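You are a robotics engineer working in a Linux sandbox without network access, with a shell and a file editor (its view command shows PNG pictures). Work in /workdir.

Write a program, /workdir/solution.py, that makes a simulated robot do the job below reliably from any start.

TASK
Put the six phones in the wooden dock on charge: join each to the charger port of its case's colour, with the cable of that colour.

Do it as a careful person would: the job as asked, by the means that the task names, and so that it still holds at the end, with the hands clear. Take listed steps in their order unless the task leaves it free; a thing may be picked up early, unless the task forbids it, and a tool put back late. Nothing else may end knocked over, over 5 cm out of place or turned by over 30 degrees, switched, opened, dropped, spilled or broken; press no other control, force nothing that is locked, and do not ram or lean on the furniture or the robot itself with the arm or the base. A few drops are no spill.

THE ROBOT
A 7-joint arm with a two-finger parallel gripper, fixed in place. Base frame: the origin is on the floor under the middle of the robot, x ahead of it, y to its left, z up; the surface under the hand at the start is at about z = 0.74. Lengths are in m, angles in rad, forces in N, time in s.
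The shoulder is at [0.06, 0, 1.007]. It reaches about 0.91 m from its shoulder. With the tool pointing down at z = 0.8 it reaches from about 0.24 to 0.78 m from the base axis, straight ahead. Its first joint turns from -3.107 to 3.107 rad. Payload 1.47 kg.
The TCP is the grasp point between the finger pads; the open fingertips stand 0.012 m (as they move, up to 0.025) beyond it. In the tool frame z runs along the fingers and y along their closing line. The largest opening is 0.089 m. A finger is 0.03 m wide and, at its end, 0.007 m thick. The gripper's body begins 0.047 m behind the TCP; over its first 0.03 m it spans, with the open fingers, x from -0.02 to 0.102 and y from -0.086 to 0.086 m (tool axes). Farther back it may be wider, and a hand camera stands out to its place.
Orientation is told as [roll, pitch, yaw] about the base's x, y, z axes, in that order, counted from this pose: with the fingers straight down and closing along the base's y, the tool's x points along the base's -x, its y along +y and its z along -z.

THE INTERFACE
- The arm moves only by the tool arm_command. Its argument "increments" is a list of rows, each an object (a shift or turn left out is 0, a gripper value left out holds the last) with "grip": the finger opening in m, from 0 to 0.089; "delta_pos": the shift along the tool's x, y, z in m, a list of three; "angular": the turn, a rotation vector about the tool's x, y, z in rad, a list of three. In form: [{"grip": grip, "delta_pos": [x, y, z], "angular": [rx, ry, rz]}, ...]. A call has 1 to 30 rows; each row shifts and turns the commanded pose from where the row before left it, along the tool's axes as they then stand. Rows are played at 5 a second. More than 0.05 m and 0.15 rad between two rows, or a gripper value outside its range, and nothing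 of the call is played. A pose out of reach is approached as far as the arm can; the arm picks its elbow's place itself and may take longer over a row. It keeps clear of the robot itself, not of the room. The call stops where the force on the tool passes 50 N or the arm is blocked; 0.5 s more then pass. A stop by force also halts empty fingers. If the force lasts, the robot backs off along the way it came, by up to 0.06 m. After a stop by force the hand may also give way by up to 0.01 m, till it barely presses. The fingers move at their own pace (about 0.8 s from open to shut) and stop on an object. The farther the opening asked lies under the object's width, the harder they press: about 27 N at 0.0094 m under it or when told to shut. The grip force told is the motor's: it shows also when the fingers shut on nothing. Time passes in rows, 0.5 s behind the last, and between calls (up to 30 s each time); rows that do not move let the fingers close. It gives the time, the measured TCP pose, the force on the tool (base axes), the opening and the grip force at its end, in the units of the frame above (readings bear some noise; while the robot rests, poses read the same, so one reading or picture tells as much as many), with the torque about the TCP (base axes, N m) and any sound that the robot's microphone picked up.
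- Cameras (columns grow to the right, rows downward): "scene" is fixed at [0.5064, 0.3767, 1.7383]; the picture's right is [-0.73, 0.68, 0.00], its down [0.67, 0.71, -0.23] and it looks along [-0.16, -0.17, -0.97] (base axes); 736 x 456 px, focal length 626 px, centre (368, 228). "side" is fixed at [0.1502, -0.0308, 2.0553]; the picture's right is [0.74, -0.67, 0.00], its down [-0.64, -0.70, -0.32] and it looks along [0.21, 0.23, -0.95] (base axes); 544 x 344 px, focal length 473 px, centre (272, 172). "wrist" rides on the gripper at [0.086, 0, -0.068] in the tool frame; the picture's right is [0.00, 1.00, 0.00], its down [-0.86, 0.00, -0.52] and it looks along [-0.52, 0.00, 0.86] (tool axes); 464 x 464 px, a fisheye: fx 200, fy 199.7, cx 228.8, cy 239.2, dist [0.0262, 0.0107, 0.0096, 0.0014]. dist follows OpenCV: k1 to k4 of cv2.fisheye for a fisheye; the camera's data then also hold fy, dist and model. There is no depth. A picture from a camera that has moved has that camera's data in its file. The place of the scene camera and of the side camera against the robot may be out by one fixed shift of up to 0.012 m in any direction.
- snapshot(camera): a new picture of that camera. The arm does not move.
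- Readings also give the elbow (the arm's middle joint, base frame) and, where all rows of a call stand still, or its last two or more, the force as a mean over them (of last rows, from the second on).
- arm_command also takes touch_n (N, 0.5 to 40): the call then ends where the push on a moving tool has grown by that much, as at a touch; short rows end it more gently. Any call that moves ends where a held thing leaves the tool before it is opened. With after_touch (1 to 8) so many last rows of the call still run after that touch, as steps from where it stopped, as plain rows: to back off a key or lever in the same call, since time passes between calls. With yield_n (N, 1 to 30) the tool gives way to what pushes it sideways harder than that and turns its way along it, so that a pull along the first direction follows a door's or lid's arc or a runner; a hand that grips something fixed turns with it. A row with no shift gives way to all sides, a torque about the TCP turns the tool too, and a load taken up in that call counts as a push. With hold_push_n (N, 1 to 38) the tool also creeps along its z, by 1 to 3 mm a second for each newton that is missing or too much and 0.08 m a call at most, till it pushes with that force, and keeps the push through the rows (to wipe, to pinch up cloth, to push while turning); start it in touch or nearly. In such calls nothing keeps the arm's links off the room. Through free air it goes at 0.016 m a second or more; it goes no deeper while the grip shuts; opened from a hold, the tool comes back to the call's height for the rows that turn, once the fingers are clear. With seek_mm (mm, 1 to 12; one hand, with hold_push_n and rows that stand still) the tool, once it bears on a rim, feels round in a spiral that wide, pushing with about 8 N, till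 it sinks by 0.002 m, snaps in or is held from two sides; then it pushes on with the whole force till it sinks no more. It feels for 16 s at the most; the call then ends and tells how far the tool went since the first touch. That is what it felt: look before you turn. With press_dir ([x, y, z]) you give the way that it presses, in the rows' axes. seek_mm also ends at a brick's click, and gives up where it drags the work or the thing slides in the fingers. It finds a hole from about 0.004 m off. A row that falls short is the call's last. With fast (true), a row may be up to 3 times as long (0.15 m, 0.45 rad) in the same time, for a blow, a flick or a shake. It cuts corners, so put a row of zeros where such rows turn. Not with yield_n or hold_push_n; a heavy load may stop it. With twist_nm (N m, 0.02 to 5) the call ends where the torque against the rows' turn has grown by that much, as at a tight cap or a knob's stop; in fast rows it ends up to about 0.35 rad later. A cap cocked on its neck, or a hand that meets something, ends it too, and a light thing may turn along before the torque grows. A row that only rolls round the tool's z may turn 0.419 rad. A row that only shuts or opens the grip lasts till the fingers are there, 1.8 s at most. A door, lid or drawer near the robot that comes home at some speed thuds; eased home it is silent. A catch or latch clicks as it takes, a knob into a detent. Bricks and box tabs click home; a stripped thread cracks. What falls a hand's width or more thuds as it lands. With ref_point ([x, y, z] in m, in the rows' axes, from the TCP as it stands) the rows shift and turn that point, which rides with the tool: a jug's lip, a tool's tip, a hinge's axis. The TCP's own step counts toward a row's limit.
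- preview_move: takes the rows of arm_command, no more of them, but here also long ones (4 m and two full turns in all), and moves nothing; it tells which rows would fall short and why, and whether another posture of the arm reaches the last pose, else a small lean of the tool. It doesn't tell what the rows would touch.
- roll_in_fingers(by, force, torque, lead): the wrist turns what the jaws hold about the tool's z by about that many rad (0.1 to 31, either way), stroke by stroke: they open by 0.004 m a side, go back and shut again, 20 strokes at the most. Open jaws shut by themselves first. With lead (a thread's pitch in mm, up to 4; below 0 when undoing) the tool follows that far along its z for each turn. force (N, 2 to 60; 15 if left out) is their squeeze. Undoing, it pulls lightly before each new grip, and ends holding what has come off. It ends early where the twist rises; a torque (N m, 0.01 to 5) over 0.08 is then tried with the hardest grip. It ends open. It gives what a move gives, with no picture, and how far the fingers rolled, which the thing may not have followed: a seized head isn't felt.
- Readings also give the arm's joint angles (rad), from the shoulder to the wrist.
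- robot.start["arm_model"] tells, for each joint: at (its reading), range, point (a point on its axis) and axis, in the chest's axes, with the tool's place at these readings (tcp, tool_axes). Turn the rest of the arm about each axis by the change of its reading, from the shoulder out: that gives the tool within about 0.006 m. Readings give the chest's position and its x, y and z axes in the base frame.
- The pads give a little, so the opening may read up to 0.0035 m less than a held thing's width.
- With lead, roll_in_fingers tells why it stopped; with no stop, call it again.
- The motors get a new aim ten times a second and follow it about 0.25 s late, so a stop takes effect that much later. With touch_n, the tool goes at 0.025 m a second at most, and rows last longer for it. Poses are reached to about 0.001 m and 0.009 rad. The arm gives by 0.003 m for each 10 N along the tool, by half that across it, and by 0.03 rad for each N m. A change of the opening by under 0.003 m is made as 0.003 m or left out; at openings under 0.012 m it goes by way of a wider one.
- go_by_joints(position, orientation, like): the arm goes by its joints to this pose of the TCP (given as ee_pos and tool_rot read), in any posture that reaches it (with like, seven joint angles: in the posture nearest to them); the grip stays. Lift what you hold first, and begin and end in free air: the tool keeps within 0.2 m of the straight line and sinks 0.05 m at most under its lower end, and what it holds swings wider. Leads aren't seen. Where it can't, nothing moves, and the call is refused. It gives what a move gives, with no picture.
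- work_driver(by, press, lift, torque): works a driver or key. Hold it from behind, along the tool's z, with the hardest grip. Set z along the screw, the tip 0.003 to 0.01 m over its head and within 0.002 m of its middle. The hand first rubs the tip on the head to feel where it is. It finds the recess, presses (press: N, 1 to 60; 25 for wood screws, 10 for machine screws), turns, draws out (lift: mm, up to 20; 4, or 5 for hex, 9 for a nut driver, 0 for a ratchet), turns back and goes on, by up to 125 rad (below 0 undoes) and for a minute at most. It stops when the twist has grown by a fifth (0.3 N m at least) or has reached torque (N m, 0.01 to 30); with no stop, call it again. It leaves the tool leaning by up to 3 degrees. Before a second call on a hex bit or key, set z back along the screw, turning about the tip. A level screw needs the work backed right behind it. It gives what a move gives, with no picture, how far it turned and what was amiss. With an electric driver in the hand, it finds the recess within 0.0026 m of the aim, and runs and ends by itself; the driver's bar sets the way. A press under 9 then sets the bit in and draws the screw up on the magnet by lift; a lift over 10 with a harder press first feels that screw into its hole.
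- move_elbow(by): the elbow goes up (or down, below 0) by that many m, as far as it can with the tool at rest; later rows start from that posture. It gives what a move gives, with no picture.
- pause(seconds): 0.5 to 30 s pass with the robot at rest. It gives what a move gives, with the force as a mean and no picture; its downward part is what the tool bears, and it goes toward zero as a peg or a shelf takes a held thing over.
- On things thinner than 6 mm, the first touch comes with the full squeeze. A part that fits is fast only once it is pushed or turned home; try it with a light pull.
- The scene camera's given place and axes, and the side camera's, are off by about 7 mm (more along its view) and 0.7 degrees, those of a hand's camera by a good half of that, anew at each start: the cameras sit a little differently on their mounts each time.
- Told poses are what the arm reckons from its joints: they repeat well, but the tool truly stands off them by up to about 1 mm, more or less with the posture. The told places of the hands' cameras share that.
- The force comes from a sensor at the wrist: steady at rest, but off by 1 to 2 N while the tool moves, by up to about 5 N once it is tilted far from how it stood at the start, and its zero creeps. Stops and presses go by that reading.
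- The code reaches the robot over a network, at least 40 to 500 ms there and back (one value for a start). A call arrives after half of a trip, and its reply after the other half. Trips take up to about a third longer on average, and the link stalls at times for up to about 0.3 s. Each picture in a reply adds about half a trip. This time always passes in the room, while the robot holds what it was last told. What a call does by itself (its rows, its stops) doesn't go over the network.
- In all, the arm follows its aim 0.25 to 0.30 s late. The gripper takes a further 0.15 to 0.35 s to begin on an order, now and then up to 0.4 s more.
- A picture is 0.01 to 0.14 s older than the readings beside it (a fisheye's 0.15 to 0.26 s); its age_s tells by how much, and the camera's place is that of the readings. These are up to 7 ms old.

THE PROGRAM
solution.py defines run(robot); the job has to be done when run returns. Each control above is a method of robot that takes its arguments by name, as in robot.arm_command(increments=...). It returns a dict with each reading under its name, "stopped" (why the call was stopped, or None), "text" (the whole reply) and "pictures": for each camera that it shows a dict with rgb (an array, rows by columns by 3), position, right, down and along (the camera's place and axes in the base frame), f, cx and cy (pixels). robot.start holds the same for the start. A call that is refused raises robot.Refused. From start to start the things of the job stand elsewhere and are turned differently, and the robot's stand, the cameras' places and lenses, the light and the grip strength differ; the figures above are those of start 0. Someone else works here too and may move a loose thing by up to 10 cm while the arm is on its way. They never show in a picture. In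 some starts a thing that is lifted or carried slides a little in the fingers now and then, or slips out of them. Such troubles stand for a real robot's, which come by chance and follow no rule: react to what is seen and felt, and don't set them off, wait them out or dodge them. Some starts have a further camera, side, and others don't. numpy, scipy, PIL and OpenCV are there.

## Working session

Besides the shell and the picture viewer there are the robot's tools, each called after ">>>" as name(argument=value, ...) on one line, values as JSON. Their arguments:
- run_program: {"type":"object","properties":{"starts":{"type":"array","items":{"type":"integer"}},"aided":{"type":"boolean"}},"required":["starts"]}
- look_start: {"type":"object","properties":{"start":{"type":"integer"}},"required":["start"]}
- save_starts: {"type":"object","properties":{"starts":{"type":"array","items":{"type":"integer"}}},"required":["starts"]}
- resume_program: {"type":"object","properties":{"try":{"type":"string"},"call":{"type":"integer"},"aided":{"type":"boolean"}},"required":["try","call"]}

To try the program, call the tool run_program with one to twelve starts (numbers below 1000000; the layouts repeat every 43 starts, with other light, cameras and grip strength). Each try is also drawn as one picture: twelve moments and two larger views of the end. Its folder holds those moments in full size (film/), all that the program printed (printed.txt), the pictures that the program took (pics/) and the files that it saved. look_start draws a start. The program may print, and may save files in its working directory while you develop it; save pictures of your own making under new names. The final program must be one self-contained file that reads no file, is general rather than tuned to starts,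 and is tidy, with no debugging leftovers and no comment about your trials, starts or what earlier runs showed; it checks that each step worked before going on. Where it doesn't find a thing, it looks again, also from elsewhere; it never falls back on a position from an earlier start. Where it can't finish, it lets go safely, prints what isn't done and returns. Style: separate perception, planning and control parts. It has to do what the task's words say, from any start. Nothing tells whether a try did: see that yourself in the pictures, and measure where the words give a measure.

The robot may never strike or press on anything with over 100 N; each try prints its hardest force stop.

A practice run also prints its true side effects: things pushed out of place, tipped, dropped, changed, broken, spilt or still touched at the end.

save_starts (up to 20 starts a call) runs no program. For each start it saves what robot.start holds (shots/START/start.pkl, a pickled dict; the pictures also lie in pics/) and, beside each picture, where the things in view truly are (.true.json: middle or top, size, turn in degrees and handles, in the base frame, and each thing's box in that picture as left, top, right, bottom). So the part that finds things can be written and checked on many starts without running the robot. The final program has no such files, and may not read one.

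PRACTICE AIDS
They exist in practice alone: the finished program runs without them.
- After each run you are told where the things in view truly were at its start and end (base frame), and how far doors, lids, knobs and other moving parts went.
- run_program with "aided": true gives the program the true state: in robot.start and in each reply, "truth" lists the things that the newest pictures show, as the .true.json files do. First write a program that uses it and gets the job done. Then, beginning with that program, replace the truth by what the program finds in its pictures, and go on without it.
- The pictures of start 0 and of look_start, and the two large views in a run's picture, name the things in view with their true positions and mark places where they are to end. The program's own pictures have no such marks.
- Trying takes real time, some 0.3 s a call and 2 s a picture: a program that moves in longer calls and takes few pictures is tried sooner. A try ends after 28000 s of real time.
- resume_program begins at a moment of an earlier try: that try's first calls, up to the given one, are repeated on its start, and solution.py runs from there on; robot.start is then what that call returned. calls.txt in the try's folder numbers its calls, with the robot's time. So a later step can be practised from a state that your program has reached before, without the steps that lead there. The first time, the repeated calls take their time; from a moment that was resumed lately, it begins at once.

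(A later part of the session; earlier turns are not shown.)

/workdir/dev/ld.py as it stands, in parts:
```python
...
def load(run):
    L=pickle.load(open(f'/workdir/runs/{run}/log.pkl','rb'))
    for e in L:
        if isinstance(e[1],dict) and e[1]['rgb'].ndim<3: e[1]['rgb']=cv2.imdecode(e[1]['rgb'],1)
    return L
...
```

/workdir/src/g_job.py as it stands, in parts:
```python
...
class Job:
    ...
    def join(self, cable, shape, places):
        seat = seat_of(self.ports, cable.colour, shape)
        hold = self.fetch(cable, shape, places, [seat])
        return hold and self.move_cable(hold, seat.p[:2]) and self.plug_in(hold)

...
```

View /workdir/tmp/m.png

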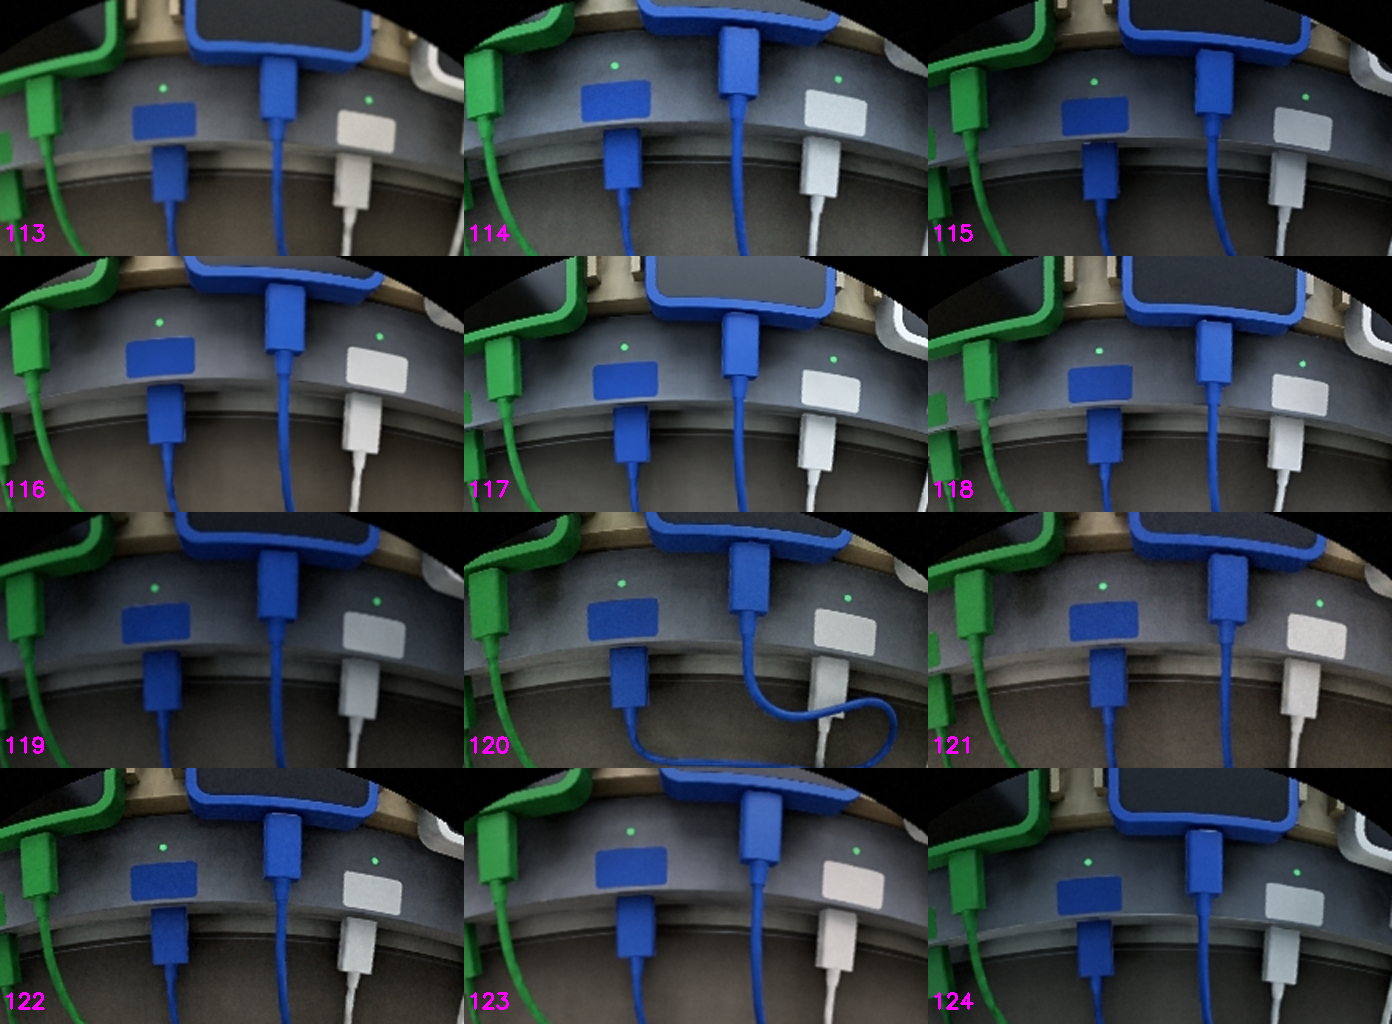

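```bash
cd /workdir; cat > dev/seq.py <<'E'
"""seq.py RUN : classify the snapshots of a try by the camera's place"""
import sys,glob,json,numpy as np,re
for run in sys.argv[1:]:
    fs=sorted(glob.glob(f'/workdir/runs/{run}/pics/*wrist.json'),key=lambda f:int(f.split('/')[-1].split('_')[0]))
    out=[]
    for f in fs:
        d=json.load(open(f)); p=d.get('position'); n=f.split('/')[-1].split('_')[0]
        out.append((n,p[2]))
    def kind(z):
        z-=0.74
        return 'S' if 0.2<z<0.26 else 'i' if 0.145<z<0.162 else 'C' if 0.17<z<0.2 else 'h' if z<0.145 else '?'
    print(run,''.join(kind(z) for n,z in out[11:]))
    if len(sys.argv)==2: print(' '.join(f'{n}:{z-0.74:.3f}' for n,z in out))
E
python3 dev/seq.py 029_start124
```

```text
029_start124 SSSSiiiSSSSiiiSSSSii?iiiSSSSii?SSSSiiiCCSSSSiiiSSSSiiiii?SSSSiiiiiiSSSSiiiiiiSSSSiiiiiiSSSSiiiiiiCCCCCCC
000:0.361 002:0.379 005:0.340 007:0.163 010:0.163 012:0.163 015:0.194 017:0.193 020:0.162 022:0.162 024:0.162 031:0.218 033:0.218 035:0.217 038:0.217 041:0.153 043:0.152 060:0.159 071:0.217 073:0.217 076:0.217 078:0.217 081:0.153 083:0.153 101:0.159 112:0.217 114:0.218 116:0.217 118:0.217 121:0.152 123:0.152 139:0.163 157:0.152 159:0.153 169:0.146 186:0.218 189:0.217 191:0.217 193:0.217 195:0.152 197:0.153 212:0.169 222:0.218 224:0.218 226:0.218 228:0.217 231:0.152 233:0.152 247:0.159 292:0.178 294:0.178 298:0.216 301:0.217 303:0.217 305:0.218 307:0.152 309:0.152 323:0.159 332:0.217 335:0.218 337:0.218 339:0.217 341:0.152 343:0.152 357:0.162 375:0.153 377:0.153 389:0.169 405:0.218 407:0.218 409:0.217 411:0.217 414:0.153 416:0.153 431:0.158 448:0.153 450:0.152 461:0.150 478:0.218 480:0.218 482:0.217 485:0.217 487:0.152 489:0.152 503:0.159 519:0.152 521:0.152 530:0.146 547:0.217 549:0.218 551:0.218 553:0.218 555:0.152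 557:0.152 571:0.160 587:0.152 589:0.152 599:0.146 616:0.217 618:0.217 620:0.217 622:0.217 625:0.153 627:0.153 642:0.158 660:0.153 662:0.152 673:0.146 688:0.178 691:0.178 707:0.178 709:0.178 711:0.178 713:0.178 715:0.178
```

>>> run_program(starts=[125,126,127,128,129,130,131,132,133,134,135,136])

```text
start 125: the program ran to its end; ended at 756 s after 512 calls; force stops 0; side effects: none; picture: runs/030_start125/film.png
truly, at the start (base frame, m): green usb cable middle [0.144, 0.431, 0.742]; green wide plug middle [0.187, 0.503, 0.744], turned -46.0 degrees; green narrow plug middle [0.218, 0.472, 0.744], turned -46.0 degrees; black usb cable middle [0.268, 0.432, 0.742]; black wide plug middle [0.326, 0.492, 0.744], turned -59.0 degrees; black narrow plug middle [0.349, 0.455, 0.744], turned -59.0 degrees; red usb cable middle [0.317, 0.291, 0.742]; red wide plug middle [0.32, 0.375, 0.744], turned -18.0 degrees; red narrow plug middle [0.362, 0.362, 0.744], turned -18.0 degrees; white usb cable middle [0.409, 0.309, 0.742]; white wide plug middle [0.452, 0.38, 0.744], turned -46.0 degrees; white narrow plug middle [0.482, 0.348, 0.744], turned -46.0 degrees; yellow usb cable middle [0.431, 0.226, 0.742]; yellow wide plug middle [0.493, 0.283, 0.744], turned -63.0 degrees; yellow narrow plug middle [0.513, 0.244, 0.744], turned -63.0 degrees; blue usb cable middle [0.591, 0.092, 0.742]
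truly, at the end (base frame, m): green usb cable middle [0.392, 0.395, 0.768]; green wide plug middle [0.408, 0.464, 0.762], turned -45.0 degrees; green narrow plug middle [0.462, 0.454, 0.797], turned -45.0 degrees; black usb cable middle [0.582, 0.205, 0.769]; black wide plug middle [0.599, 0.273, 0.762], turned -45.0 degrees; black narrow plug middle [0.652, 0.263, 0.797], turned -45.0 degrees; red usb cable middle [0.263, 0.522, 0.769]; red wide plug middle [0.28, 0.592, 0.762], turned -45.0 degrees; red narrow plug middle [0.333, 0.581, 0.797], turned -45.0 degrees; white usb cable middle [0.519, 0.268, 0.769]; white wide plug middle [0.535, 0.337, 0.762], turned -45.0 degrees; white narrow plug middle [0.589, 0.326, 0.797], turned -45.0 degrees; yellow usb cable middle [0.328, 0.459, 0.768]; yellow wide plug middle [0.344, 0.528, 0.762], turned -45.0 degrees; yellow narrow plug middle [0.398, 0.518, 0.797], turned -45.0 degrees; blue usb cable middle [0.455, 0.331, 0.767]
All six phones are on charge.

start 126: the program ran to its end; ended at 819 s after 514 calls; force stops 0; side effects: none; picture: runs/030_start126/film.png
truly, at the start (base frame, m): green usb cable middle [0.312, 0.364, 0.742]; green wide plug middle [0.322, 0.447, 0.744], turned -22.0 degrees; green narrow plug middle [0.363, 0.43, 0.744], turned -22.0 degrees; black usb cable middle [0.296, 0.271, 0.742]; black wide plug middle [0.366, 0.317, 0.744], turned -72.0 degrees; black narrow plug middle [0.38, 0.275, 0.744], turned -72.0 degrees; red usb cable middle [0.422, 0.27, 0.742]; red wide plug middle [0.444, 0.352, 0.744], turned -37.0 degrees; red narrow plug middle [0.48, 0.326, 0.744], turned -37.0 degrees; white usb cable middle [0.504, 0.209, 0.742]; white wide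 plug middle [0.508, 0.292, 0.744], turned -22.0 degrees; white narrow plug middle [0.551, 0.279, 0.744], turned -17.0 degrees; yellow usb cable middle [0.51, 0.174, 0.744]; yellow wide plug middle [0.577, 0.225, 0.745], turned -69.0 degrees; yellow narrow plug middle [0.594, 0.183, 0.744], turned -68.0 degrees; blue usb cable middle [0.608, 0.061, 0.742]
truly, at the end (base frame, m): green usb cable middle [0.496, 0.289, 0.77]; green wide plug middle [0.514, 0.358, 0.762], turned -45.0 degrees; green narrow plug middle [0.566, 0.347, 0.797], turned -45.0 degrees; black usb cable middle [0.689, 0.098, 0.769]; black wide plug middle [0.705, 0.167, 0.762], turned -45.0 degrees; black narrow plug middle [0.759, 0.157, 0.797], turned -45.0 degrees; red usb cable middle [0.379, 0.414, 0.765]; red wide plug middle [0.387, 0.486, 0.762], turned -45.0 degrees; red narrow plug middle [0.44, 0.475, 0.797], turned -45.0 degrees; white usb cable middle [0.624, 0.162, 0.768]; white wide plug middle [0.641, 0.231, 0.762], turned -45.0 degrees; white narrow plug middle [0.694, 0.22, 0.797], turned -45.0 degrees; yellow usb cable middle [0.435, 0.353, 0.768]; yellow wide plug middle [0.45, 0.422, 0.763], turned -45.0 degrees; yellow narrow plug middle [0.504, 0.412, 0.797], turned -45.0 degrees; blue usb cable middle [0.562, 0.225, 0.768]
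All six phones are on charge.

start 127: the program ran to its end; ended at 691 s after 480 calls; force stops 0; side effects: none; picture: runs/030_start127/film.png
truly, at the start (base frame, m): green usb cable middle [0.149, 0.378, 0.742]; green wide plug middle [0.224, 0.42, 0.744], turned -69.0 degrees; green narrow plug middle [0.222, 0.394, 0.744], turned -58.0 degrees; black usb cable middle [0.255, 0.337, 0.742]; black wide plug middle [0.321, 0.387, 0.744], turned -66.0 degrees; black narrow plug middle [0.338, 0.347, 0.744], turned -69.0 degrees; red usb cable middle [0.33, 0.205, 0.742]; red wide plug middle [0.382, 0.271, 0.744], turned -53.0 degrees; red narrow plug middle [0.408, 0.236, 0.744], turned -53.0 degrees; white usb cable middle [0.477, 0.173, 0.742]; white wide plug middle [0.517, 0.246, 0.744], turned -44.0 degrees; white narrow plug middle [0.549, 0.216, 0.744], turned -44.0 degrees; yellow usb cable middle [0.356, 0.08, 0.742]; yellow wide plug middle [0.407, 0.146, 0.744], turned -53.0 degrees; yellow narrow plug middle [0.434, 0.111, 0.744], turned -53.0 degrees; blue usb cable middle [0.536, -0.033, 0.742]
truly, at the end (base frame, m): green usb cable middle [0.426, 0.289, 0.769]; green wide plug middle [0.443, 0.358, 0.762], turned -45.0 degrees; green narrow plug middle [0.496, 0.347, 0.797], turned -45.0 degrees; black usb cable middle [0.618, 0.098, 0.768]; black wide plug middle [0.634, 0.168, 0.762], turned -45.0 degrees; black narrow plug middle [0.688, 0.157, 0.797], turned -45.0 degrees; red usb cable middle [0.299, 0.417, 0.768]; red wide plug middle [0.316, 0.486, 0.762], turned -45.0 degrees; red narrow plug middle [0.368, 0.475, 0.797], turned -45.0 degrees; white usb cable middle [0.553, 0.162, 0.771]; white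 wide plug middle [0.571, 0.231, 0.762], turned -45.0 degrees; white narrow plug middle [0.624, 0.22, 0.797], turned -45.0 degrees; yellow usb cable middle [0.363, 0.353, 0.768]; yellow wide plug middle [0.38, 0.422, 0.762], turned -45.0 degrees; yellow narrow plug middle [0.432, 0.412, 0.797], turned -45.0 degrees; blue usb cable middle [0.49, 0.226, 0.768]
All six phones are on charge.

start 128: the program ran to its end; ended at 732 s after 518 calls; force stops 0; side effects: none; picture: runs/030_start128/film.png
truly, at the start (base frame, m): green usb cable middle [0.406, 0.141, 0.742]; green wide plug middle [0.48, 0.179, 0.744], turned -78.0 degrees; green narrow plug middle [0.489, 0.136, 0.744], turned -78.0 degrees; black usb cable middle [0.321, 0.011, 0.742]; black wide plug middle [0.399, 0.04, 0.744], turned -85.0 degrees; black narrow plug middle [0.404, -0.004, 0.744], turned -85.0 degrees; red usb cable middle [0.332, -0.076, 0.742]; red wide plug middle [0.415, -0.064, 0.744], turned -97.0 degrees; red narrow plug middle [0.409, -0.107, 0.744], turned -97.0 degrees; white usb cable middle [0.397, -0.204, 0.742]; white wide plug middle [0.477, -0.179, 0.744], turned -87.0 degrees; white narrow plug middle [0.479, -0.222, 0.744], turned -87.0 degrees; yellow usb cable middle [0.289, -0.28, 0.742]; yellow wide plug middle [0.37, -0.257, 0.744], turned -90.0 degrees; yellow narrow plug middle [0.37, -0.301, 0.744], turned -90.0 degrees; blue usb cable middle [0.383, -0.372, 0.742]
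truly, at the end (base frame, m): green usb cable middle [0.455, -0.097, 0.769]; green wide plug middle [0.517, -0.06, 0.762], turned -90.0 degrees; green narrow plug middle [0.546, -0.106, 0.797], turned -90.0 degrees; black usb cable middle [0.457, -0.368, 0.768]; black wide plug middle [0.517, -0.33, 0.762], turned -90.0 degrees; black narrow plug middle [0.548, -0.375, 0.797], turned -90.0 degrees; red usb cable middle [0.456, 0.083, 0.768]; red wide plug middle [0.517, 0.12, 0.762], turned -90.0 degrees; red narrow plug middle [0.547, 0.076, 0.797], turned -89.0 degrees; white usb cable middle [0.457, -0.277, 0.77]; white wide plug middle [0.517, -0.24, 0.762], turned -90.0 degrees; white narrow plug middle [0.548, -0.285, 0.797], turned -90.0 degrees; yellow usb cable middle [0.456, -0.007, 0.768]; yellow wide plug middle [0.517, 0.03, 0.762], turned -90.0 degrees; yellow narrow plug middle [0.547, -0.015, 0.797], turned -91.0 degrees; blue usb cable middle [0.457, -0.186, 0.768]
All six phones are on charge.

start 129: the program ran to its end; ended at 881 s after 508 calls; force stops 0; side effects: none; picture: runs/030_start129/film.png
truly, at the start (base frame, m): green usb cable middle [0.272, 0.44, 0.742]; green wide plug middle [0.277, 0.523, 0.744], turned -18.0 degrees; green narrow plug middle [0.318, 0.51, 0.744], turned -18.0 degrees; black usb cable middle [0.266, 0.354, 0.742]; black wide plug middle [0.336, 0.399, 0.744], turned -72.0 degrees; black narrow plug middle [0.349, 0.357, 0.744], turned -72.0 degrees; red usb cable middle [0.371, 0.288, 0.742]; red wide plug middle [0.441, 0.333, 0.744], turned -73.0 degrees; red narrow plug middle [0.454, 0.291, 0.744], turned -73.0 degrees; white usb cable middle [0.416, 0.169, 0.742];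 white wide plug middle [0.461, 0.239, 0.744], turned -48.0 degrees; white narrow plug middle [0.49, 0.207, 0.744], turned -48.0 degrees; yellow usb cable middle [0.535, 0.177, 0.742]; yellow wide plug middle [0.541, 0.26, 0.744], turned -19.0 degrees; yellow narrow plug middle [0.583, 0.246, 0.744], turned -19.0 degrees; blue usb cable middle [0.583, 0.067, 0.742]
truly, at the end (base frame, m): green usb cable middle [0.461, 0.325, 0.769]; green wide plug middle [0.479, 0.394, 0.762], turned -45.0 degrees; green narrow plug middle [0.532, 0.383, 0.797], turned -46.0 degrees; black usb cable middle [0.653, 0.134, 0.768]; black wide plug middle [0.67, 0.203, 0.763], turned -45.0 degrees; black narrow plug middle [0.722, 0.192, 0.797], turned -45.0 degrees; red usb cable middle [0.336, 0.452, 0.768]; red wide plug middle [0.351, 0.521, 0.762], turned -45.0 degrees; red narrow plug middle [0.405, 0.511, 0.797], turned -45.0 degrees; white usb cable middle [0.589, 0.197, 0.769]; white wide plug middle [0.606, 0.267, 0.762], turned -45.0 degrees; white narrow plug middle [0.659, 0.256, 0.797], turned -45.0 degrees; yellow usb cable middle [0.398, 0.388, 0.769]; yellow wide plug middle [0.415, 0.457, 0.762], turned -45.0 degrees; yellow narrow plug middle [0.467, 0.446, 0.797], turned -45.0 degrees; blue usb cable middle [0.526, 0.261, 0.768]
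All six phones are on charge.

start 130: the program ran to its end; ended at 868 s after 542 calls; force stops 0; side effects: none; picture: runs/030_start130/film.png
truly, at the start (base frame, m): green usb cable middle [0.394, 0.079, 0.742]; green wide plug middle [0.453, 0.132, 0.744], turned -56.0 degrees; green narrow plug middle [0.478, 0.096, 0.744], turned -56.0 degrees; black usb cable middle [0.29, -0.02, 0.742]; black wide plug middle [0.353, 0.035, 0.744], turned -65.0 degrees; black narrow plug middle [0.372, -0.005, 0.744], turned -65.0 degrees; red usb cable middle [0.391, -0.04, 0.742]; red wide plug middle [0.475, -0.024, 0.744], turned -100.0 degrees; red narrow plug middle [0.468, -0.068, 0.744], turned -100.0 degrees; white usb cable middle [0.315, -0.196, 0.742]; white wide plug middle [0.379, -0.143, 0.744], turned -65.0 degrees; white narrow plug middle [0.398, -0.183, 0.744], turned -65.0 degrees; yellow usb cable middle [0.307, -0.286, 0.742]; yellow wide plug middle [0.377, -0.24, 0.744], turned -72.0 degrees; yellow narrow plug middle [0.391, -0.281, 0.744], turned -72.0 degrees; blue usb cable middle [0.393, -0.343, 0.742]
truly, at the end (base frame, m): green usb cable middle [0.454, -0.087, 0.771]; green wide plug middle [0.517, -0.06, 0.762], turned -90.0 degrees; green narrow plug middle [0.546, -0.105, 0.797], turned -90.0 degrees; black usb cable middle [0.457, -0.367, 0.767]; black wide plug middle [0.517, -0.33, 0.762], turned -90.0 degrees; black narrow plug middle [0.547, -0.375, 0.797], turned -90.0 degrees; red usb cable middle [0.458, 0.078, 0.769]; red wide plug middle [0.517, 0.12, 0.762], turned -90.0 degrees; red narrow plug middle [0.547, 0.075, 0.797], turned -90.0 degrees; white usb cable middle [0.457, -0.277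, 0.769]; white wide plug middle [0.517, -0.24, 0.762], turned -90.0 degrees; white narrow plug middle [0.548, -0.285, 0.797], turned -90.0 degrees; yellow usb cable middle [0.456, -0.007, 0.768]; yellow wide plug middle [0.517, 0.03, 0.763], turned -90.0 degrees; yellow narrow plug middle [0.547, -0.015, 0.797], turned -90.0 degrees; blue usb cable middle [0.456, -0.187, 0.768]
All six phones are on charge.

start 131: the program ran to its end; ended at 909 s after 566 calls; force stops 0; side effects: none; picture: runs/030_start131/film.png
truly, at the start (base frame, m): green usb cable middle [0.194, 0.395, 0.742]; green wide plug middle [0.204, 0.477, 0.744], turned -22.0 degrees; green narrow plug middle [0.245, 0.461, 0.744], turned -22.0 degrees; black usb cable middle [0.293, 0.336, 0.743]; black wide plug middle [0.282, 0.418, 0.744], turned -7.0 degrees; black narrow plug middle [0.325, 0.414, 0.744], turned -7.0 degrees; red usb cable middle [0.324, 0.303, 0.743]; red wide plug middle [0.382, 0.367, 0.745], turned -57.0 degrees; red narrow plug middle [0.403, 0.328, 0.744], turned -57.0 degrees; white usb cable middle [0.439, 0.278, 0.742]; white wide plug middle [0.467, 0.357, 0.744], turned -35.0 degrees; white narrow plug middle [0.503, 0.332, 0.744], turned -35.0 degrees; yellow usb cable middle [0.503, 0.21, 0.742]; yellow wide plug middle [0.551, 0.28, 0.744], turned -50.0 degrees; yellow narrow plug middle [0.579, 0.246, 0.744], turned -50.0 degrees; blue usb cable middle [0.548, 0.063, 0.742]
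truly, at the end (base frame, m): green usb cable middle [0.426, 0.36, 0.769]; green wide plug middle [0.443, 0.429, 0.763], turned -45.0 degrees; green narrow plug middle [0.496, 0.418, 0.797], turned -45.0 degrees; black usb cable middle [0.618, 0.169, 0.769]; black wide plug middle [0.634, 0.238, 0.763], turned -45.0 degrees; black narrow plug middle [0.688, 0.228, 0.797], turned -45.0 degrees; red usb cable middle [0.3, 0.488, 0.767]; red wide plug middle [0.316, 0.557, 0.763], turned -45.0 degrees; red narrow plug middle [0.369, 0.546, 0.797], turned -45.0 degrees; white usb cable middle [0.554, 0.233, 0.77]; white wide plug middle [0.571, 0.302, 0.762], turned -45.0 degrees; white narrow plug middle [0.624, 0.292, 0.797], turned -45.0 degrees; yellow usb cable middle [0.364, 0.423, 0.768]; yellow wide plug middle [0.38, 0.493, 0.762], turned -45.0 degrees; yellow narrow plug middle [0.434, 0.482, 0.797], turned -45.0 degrees; blue usb cable middle [0.491, 0.297, 0.766]
All six phones are on charge.

start 132: the program ran to its end; ended at 775 s after 537 calls; force stops 0; side effects: none; picture: runs/030_start132/film.png
truly, at the start (base frame, m): green usb cable middle [0.347, 0.36, 0.742]; green wide plug middle [0.39, 0.431, 0.744], turned -47.0 degrees; green narrow plug middle [0.421, 0.399, 0.744], turned -47.0 degrees; black usb cable middle [0.424, 0.259, 0.742]; black wide plug middle [0.451, 0.338, 0.744], turned -34.0 degrees; black narrow plug middle [0.487, 0.314, 0.744], turned -34.0 degrees; red usb cable middle [0.413, 0.158, 0.742]; red wide plug middle [0.475, 0.214, 0.744], turned -63.0 degrees; red narrow plug middle [0.495, 0.175, 0.744], turned -63.0 degrees; white usb cable middle [0.501, 0.145, 0.742]; white wide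 plug middle [0.574, 0.19, 0.744], turned -82.0 degrees; white narrow plug middle [0.58, 0.147, 0.744], turned -82.0 degrees; yellow usb cable middle [0.656, 0.064, 0.748]; yellow wide plug middle [0.683, 0.144, 0.744], turned -38.0 degrees; yellow narrow plug middle [0.718, 0.117, 0.744], turned -38.0 degrees; blue usb cable middle [0.599, 0.037, 0.742]
truly, at the end (base frame, m): green usb cable middle [0.534, 0.254, 0.768]; green wide plug middle [0.549, 0.323, 0.762], turned -44.0 degrees; green narrow plug middle [0.603, 0.313, 0.797], turned -45.0 degrees; black usb cable middle [0.725, 0.063, 0.769]; black wide plug middle [0.74, 0.132, 0.762], turned -45.0 degrees; black narrow plug middle [0.794, 0.122, 0.797], turned -45.0 degrees; red usb cable middle [0.406, 0.381, 0.769]; red wide plug middle [0.422, 0.45, 0.762], turned -45.0 degrees; red narrow plug middle [0.475, 0.44, 0.797], turned -45.0 degrees; white usb cable middle [0.671, 0.122, 0.771]; white wide plug middle [0.677, 0.196, 0.762], turned -45.0 degrees; white narrow plug middle [0.73, 0.185, 0.797], turned -45.0 degrees; yellow usb cable middle [0.471, 0.317, 0.774]; yellow wide plug middle [0.486, 0.387, 0.762], turned -45.0 degrees; yellow narrow plug middle [0.539, 0.377, 0.797], turned -45.0 degrees; blue usb cable middle [0.596, 0.19, 0.767]
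All six phones are on charge.

start 133: the program ran to its end; ended at 723 s after 511 calls; force stops 0; side effects: none; picture: runs/030_start133/film.png
truly, at the start (base frame, m): green usb cable middle [0.268, 0.427, 0.742]; green wide plug middle [0.338, 0.472, 0.744], turned -72.0 degrees; green narrow plug middle [0.352, 0.43, 0.744], turned -72.0 degrees; black usb cable middle [0.4, 0.34, 0.742]; black wide plug middle [0.411, 0.423, 0.744], turned -23.0 degrees; black narrow plug middle [0.452, 0.406, 0.744], turned -23.0 degrees; red usb cable middle [0.496, 0.268, 0.742]; red wide plug middle [0.507, 0.349, 0.744], turned -19.0 degrees; red narrow plug middle [0.549, 0.335, 0.744], turned -19.0 degrees; white usb cable middle [0.508, 0.183, 0.742]; white wide plug middle [0.53, 0.263, 0.744], turned -31.0 degrees; white narrow plug middle [0.568, 0.241, 0.744], turned -31.0 degrees; yellow usb cable middle [0.503, 0.091, 0.742]; yellow wide plug middle [0.557, 0.155, 0.744], turned -55.0 degrees; yellow narrow plug middle [0.583, 0.119, 0.744], turned -55.0 degrees; blue usb cable middle [0.668, 0.104, 0.742]
truly, at the end (base frame, m): green usb cable middle [0.533, 0.325, 0.767]; green wide plug middle [0.549, 0.394, 0.761], turned -45.0 degrees; green narrow plug middle [0.603, 0.384, 0.797], turned -45.0 degrees; black usb cable middle [0.724, 0.134, 0.768]; black wide plug middle [0.74, 0.203, 0.762], turned -45.0 degrees; black narrow plug middle [0.794, 0.192, 0.797], turned -45.0 degrees; red usb cable middle [0.401, 0.454, 0.768]; red wide plug middle [0.422, 0.521, 0.763], turned -45.0 degrees; red narrow plug middle [0.475, 0.51, 0.797], turned -45.0 degrees; white usb cable middle [0.66, 0.198, 0.769]; white wide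 plug middle [0.677, 0.267, 0.762], turned -45.0 degrees; white narrow plug middle [0.73, 0.256, 0.797], turned -46.0 degrees; yellow usb cable middle [0.469, 0.388, 0.768]; yellow wide plug middle [0.485, 0.457, 0.762], turned -45.0 degrees; yellow narrow plug middle [0.539, 0.448, 0.797], turned -45.0 degrees; blue usb cable middle [0.596, 0.261, 0.77]
All six phones are on charge.

start 134: the program ran to its end; ended at 706 s after 463 calls; force stops 0; side effects: none; picture: runs/030_start134/film.png
truly, at the start (base frame, m): green usb cable middle [0.245, 0.34, 0.743]; green wide plug middle [0.307, 0.397, 0.744], turned -62.0 degrees; green narrow plug middle [0.326, 0.359, 0.745], turned -62.0 degrees; black usb cable middle [0.308, 0.35, 0.742]; black wide plug middle [0.38, 0.392, 0.744], turned -75.0 degrees; black narrow plug middle [0.392, 0.35, 0.744], turned -74.0 degrees; red usb cable middle [0.422, 0.33, 0.742]; red wide plug middle [0.462, 0.407, 0.744], turned -52.0 degrees; red narrow plug middle [0.49, 0.372, 0.744], turned -52.0 degrees; white usb cable middle [0.532, 0.204, 0.742]; white wide plug middle [0.574, 0.276, 0.744], turned -45.0 degrees; white narrow plug middle [0.605, 0.245, 0.744], turned -45.0 degrees; yellow usb cable middle [0.56, 0.1, 0.742]; yellow wide plug middle [0.58, 0.181, 0.744], turned -29.0 degrees; yellow narrow plug middle [0.619, 0.16, 0.744], turned -29.0 degrees; blue usb cable middle [0.577, 0.021, 0.742]
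truly, at the end (base frame, m): green usb cable middle [0.533, 0.325, 0.769]; green wide plug middle [0.55, 0.394, 0.762], turned -45.0 degrees; green narrow plug middle [0.603, 0.384, 0.797], turned -45.0 degrees; black usb cable middle [0.725, 0.134, 0.766]; black wide plug middle [0.741, 0.203, 0.762], turned -45.0 degrees; black narrow plug middle [0.795, 0.192, 0.797], turned -45.0 degrees; red usb cable middle [0.419, 0.45, 0.762]; red wide plug middle [0.422, 0.521, 0.762], turned -45.0 degrees; red narrow plug middle [0.476, 0.511, 0.797], turned -45.0 degrees; white usb cable middle [0.66, 0.197, 0.769]; white wide plug middle [0.677, 0.266, 0.762], turned -45.0 degrees; white narrow plug middle [0.73, 0.256, 0.797], turned -45.0 degrees; yellow usb cable middle [0.469, 0.388, 0.768]; yellow wide plug middle [0.486, 0.457, 0.762], turned -45.0 degrees; yellow narrow plug middle [0.539, 0.447, 0.797], turned -45.0 degrees; blue usb cable middle [0.596, 0.261, 0.769]
All six phones are on charge.

start 135: the program ran to its end; ended at 712 s after 477 calls; force stops 0; side effects: none; picture: runs/030_start135/film.png
truly, at the start (base frame, m): green usb cable middle [0.172, 0.457, 0.742]; green wide plug middle [0.236, 0.51, 0.744], turned -65.0 degrees; green narrow plug middle [0.255, 0.471, 0.744], turned -65.0 degrees; black usb cable middle [0.283, 0.35, 0.742]; black wide plug middle [0.3, 0.432, 0.744], turned -27.0 degrees; black narrow plug middle [0.339, 0.412, 0.744], turned -27.0 degrees; red usb cable middle [0.406, 0.352, 0.742]; red wide plug middle [0.436, 0.43, 0.744], turned -37.0 degrees; red narrow plug middle [0.472, 0.403, 0.744], turned -37.0 degrees; white usb cable middle [0.467, 0.284, 0.742]; white wide plug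 middle [0.501, 0.36, 0.744], turned -40.0 degrees; white narrow plug middle [0.535, 0.332, 0.744], turned -40.0 degrees; yellow usb cable middle [0.532, 0.192, 0.744]; yellow wide plug middle [0.55, 0.277, 0.744], turned -26.0 degrees; yellow narrow plug middle [0.592, 0.249, 0.745], turned -28.0 degrees; blue usb cable middle [0.576, 0.187, 0.742]
truly, at the end (base frame, m): green usb cable middle [0.462, 0.395, 0.766]; green wide plug middle [0.478, 0.464, 0.762], turned -45.0 degrees; green narrow plug middle [0.532, 0.453, 0.796], turned -44.0 degrees; black usb cable middle [0.654, 0.205, 0.768]; black wide plug middle [0.67, 0.273, 0.763], turned -45.0 degrees; black narrow plug middle [0.724, 0.263, 0.797], turned -45.0 degrees; red usb cable middle [0.334, 0.523, 0.769]; red wide plug middle [0.351, 0.592, 0.762], turned -45.0 degrees; red narrow plug middle [0.404, 0.581, 0.797], turned -45.0 degrees; white usb cable middle [0.59, 0.268, 0.77]; white wide plug middle [0.606, 0.337, 0.762], turned -45.0 degrees; white narrow plug middle [0.66, 0.327, 0.797], turned -45.0 degrees; yellow usb cable middle [0.399, 0.459, 0.768]; yellow wide plug middle [0.415, 0.528, 0.762], turned -45.0 degrees; yellow narrow plug middle [0.469, 0.518, 0.797], turned -45.0 degrees; blue usb cable middle [0.526, 0.332, 0.768]
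All six phones are on charge.

start 136: the program ran to its end; ended at 898 s after 511 calls; force stops 0; side effects: none; picture: runs/030_start136/film.png
truly, at the start (base frame, m): green usb cable middle [0.377, 0.125, 0.742]; green wide plug middle [0.442, 0.178, 0.744], turned -66.0 degrees; green narrow plug middle [0.46, 0.138, 0.744], turned -66.0 degrees; black usb cable middle [0.332, 0.03, 0.742]; black wide plug middle [0.405, 0.071, 0.744], turned -76.0 degrees; black narrow plug middle [0.416, 0.028, 0.744], turned -76.0 degrees; red usb cable middle [0.374, -0.056, 0.742]; red wide plug middle [0.449, -0.019, 0.744], turned -79.0 degrees; red narrow plug middle [0.458, -0.062, 0.744], turned -79.0 degrees; white usb cable middle [0.39, -0.123, 0.742]; white wide plug middle [0.473, -0.123, 0.744], turned -105.0 degrees; white narrow plug middle [0.462, -0.165, 0.744], turned -105.0 degrees; yellow usb cable middle [0.324, -0.221, 0.742]; yellow wide plug middle [0.398, -0.182, 0.744], turned -78.0 degrees; yellow narrow plug middle [0.408, -0.225, 0.744], turned -78.0 degrees; blue usb cable middle [0.396, -0.356, 0.742]
truly, at the end (base frame, m): green usb cable middle [0.457, -0.048, 0.769]; green wide plug middle [0.517, -0.01, 0.762], turned -90.0 degrees; green narrow plug middle [0.548, -0.055, 0.797], turned -90.0 degrees; black usb cable middle [0.457, -0.318, 0.768]; black wide plug middle [0.517, -0.28, 0.763], turned -90.0 degrees; black narrow plug middle [0.548, -0.325, 0.797], turned -90.0 degrees; red usb cable middle [0.456, 0.133, 0.769]; red wide plug middle [0.517, 0.17, 0.762], turned -90.0 degrees; red narrow plug middle [0.547, 0.125, 0.797], turned -90.0 degrees; white usb cable middle [0.456, -0.227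, 0.77]; white wide plug middle [0.517, -0.19, 0.762], turned -90.0 degrees; white narrow plug middle [0.547, -0.235, 0.797], turned -90.0 degrees; yellow usb cable middle [0.456, 0.043, 0.767]; yellow wide plug middle [0.517, 0.08, 0.762], turned -90.0 degrees; yellow narrow plug middle [0.547, 0.035, 0.797], turned -90.0 degrees; blue usb cable middle [0.456, -0.137, 0.768]
All six phones are on charge.
```

```bash
cd /workdir; sed -i "s/'i' if 0.145<z<0.162 else 'C' if 0.17<z<0.2 else 'h' if z<0.145 else '?'/'i' if 0.1515<z<0.1538 else 'C' if 0.175<z<0.2 else 'h'/" dev/seq.py; python3 dev/seq.py $(cd runs; ls -d 029_* 030_*) | sed 's/SSSSiihiih/J /g; s/SSSSiih/p /g'
cat > dev/ends.py <<'E'
import cv2,glob,numpy as np,sys
runs=sorted(glob.glob(f'/workdir/runs/{sys.argv[1]}_start*'))
ims=[cv2.resize(cv2.imread(glob.glob(r+'/film/11_*.png')[0]),(480,300),interpolation=cv2.INTER_AREA) for r in runs]
while len(ims)%3: ims.append(ims[0]*0)
cv2.imwrite('/workdir/tmp/m2.png',np.vstack([np.hstack(ims[k:k+3]) for k in range(0,len(ims),3)]))
ims=[]
for r in runs:
    fs=sorted(glob.glob(r+'/pics/*wrist.png'),key=lambda f:int(f.split('/')[-1].split('_')[0]))[-6:]
    i=cv2.resize(cv2.imread(fs[2])[10:150,90:380],None,fx=1.3,fy=1.3,interpolation=cv2.INTER_CUBIC).copy()
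    cv2.putText(i,r.split('start')[-1],(3,170),0,0.7,(255,0,255),2); ims.append(i)
while len(ims)%3: ims.append(ims[0]*0)
cv2.imwrite('/workdir/tmp/m.png',np.vstack([np.hstack(ims[k:k+3]) for k in range(0,len(ims),3)]))
E
python3 dev/ends.py 030
```

```text
029_start113 J p hhhp p J p J J J CCCCCC
029_start114 p iiCSSSSiiCJ J J p J J p CCCCCC
029_start115 J J p J J J J CCCCCC
029_start116 J J J J J J CCCCCC
029_start117 J J p hhhp J J J CCCCCC
029_start118 p p J J J J J J CCCCCC
029_start119 p J J p J J J J CCCCCC
029_start120 J J J p J J CJ CCCCCC
029_start121 p J p J J J J J CCCCCC
029_start122 p p J J J J J J CCCCCC
029_start123 p J p J J J J J CCCCCC
029_start124 p p J p p CCp J J J J J CCCCCCC
030_start125 p J J J J p J J CCCCCC
030_start126 p J p J J J J J CCCCCC
030_start127 J J J J SSSSiiCJ J CCCCCC
030_start128 p J J Cp J p hihJ J CCCCCC
030_start129 p J J J p J J J CCCCCC
030_start130 J p p J J J J J CCCCCCC
030_start131 p p p J p J J J J J CCCCCC
030_start132 p J p J J J p J J CCCCCC
030_start133 p J p CJ J J J J CCCCCC
030_start134 J J J J J J CCCCCCC
030_start135 p J J J J J J CCCCCC
030_start136 p J J J J p J J CCCCCC
```

View /workdir/tmp/m.png

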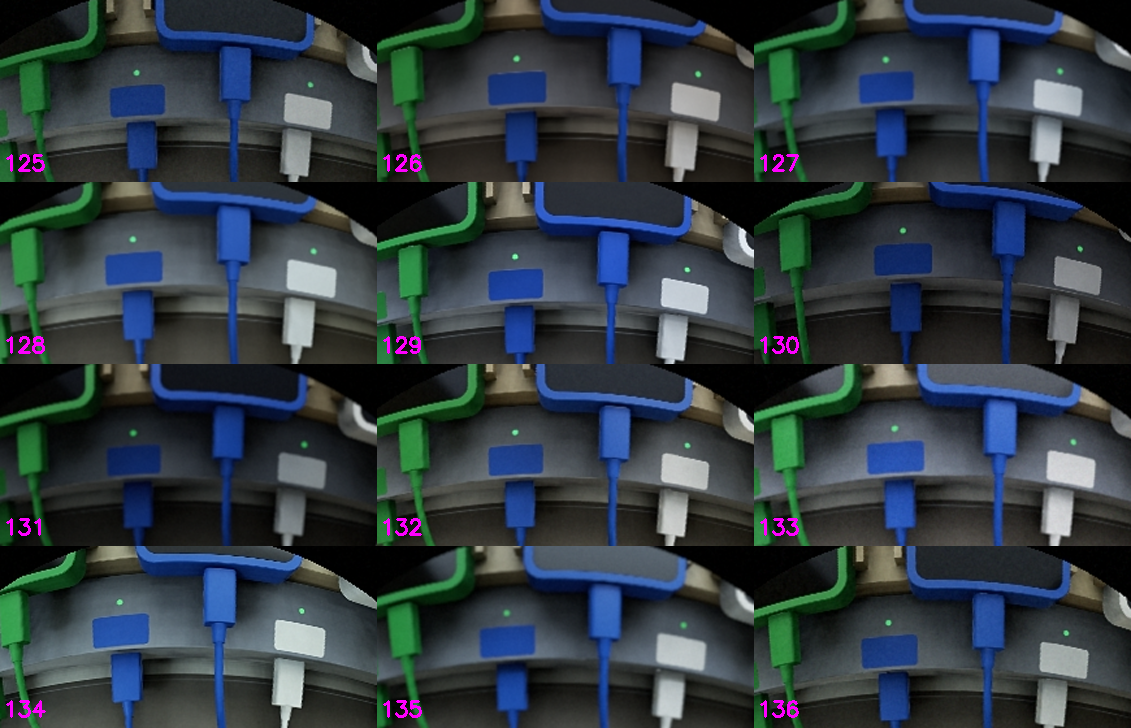

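View /workdir/tmp/m2.png

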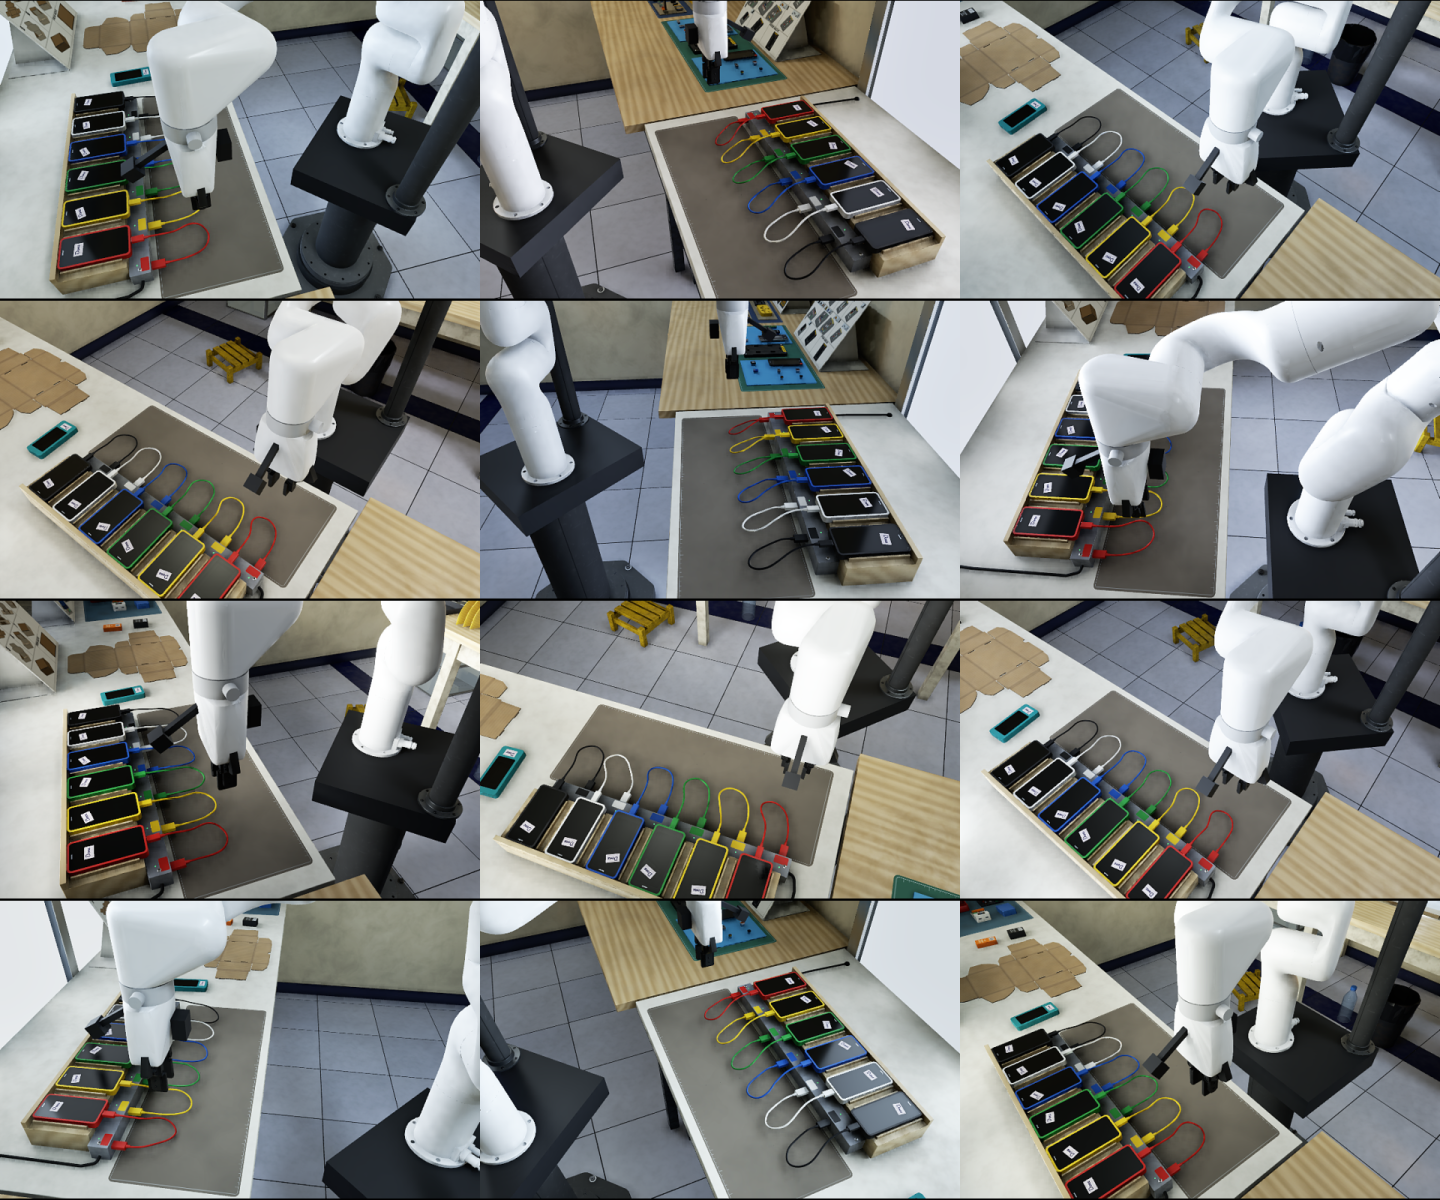

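```bash
cd /workdir; cat > dev/ev.py <<'E'
"""ev.py run:first:last ... : the try's snapshots by their index after the first eleven"""
import sys,glob,cv2,numpy as np
ims=[]
for a in sys.argv[1:]:
    run,lo,hi=a.split(':')
    fs=sorted(glob.glob(f'/workdir/runs/{run}/pics/*wrist.png'),key=lambda f:int(f.split('/')[-1].split('_')[0]))[11:]
    for k in eval(f'[{lo}]') if hi=='' else range(int(lo),int(hi)):
        i=cv2.imread(fs[k])[20:340,60:410].copy(); cv2.putText(i,run[-3:]+' '+fs[k].split('/')[-1][:3],(3,310),0,0.6,(255,0,255),2); ims.append(i)
while len(ims)%4: ims.append(ims[0]*0)
cv2.imwrite('/workdir/tmp/m.png',np.vstack([np.hstack(ims[k:k+4]) for k in range(0,len(ims),4)]))
E
python3 dev/seq.py 029_start114 029_start124 030_start127; python3 dev/ev.py 029_start114:7,9,14,15: 029_start124:36,37,38,39: 030_start127:44,45,46,51:
for r in 029_start114 030_start127; do echo $r; sed -n '1,700p' runs/$r/calls.txt | awk '{printf "%s:%s ",$1,substr($4,1,1)}' | cut -c1-10; done
```

```text
029_start114 SSSSiihiiCSSSSiiCSSSSiihiihSSSSiihiihSSSSiihiihSSSSiihSSSSiihiihSSSSiihiihSSSSiihCCCCCC
029_start124 SSSSiihSSSSiihSSSSiihiihSSSSiihSSSSiihCCSSSSiihSSSSiihiihSSSSiihiihSSSSiihiihSSSSiihiihSSSSiihiihCCCCCCC
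030_start127 SSSSiihiihSSSSiihiihSSSSiihiihSSSSiihiihSSSSiiCSSSSiihiihSSSSiihiihCCCCCC
029_start114
1:g 2:s 3:
030_start127
1:g 2:s 3:
```

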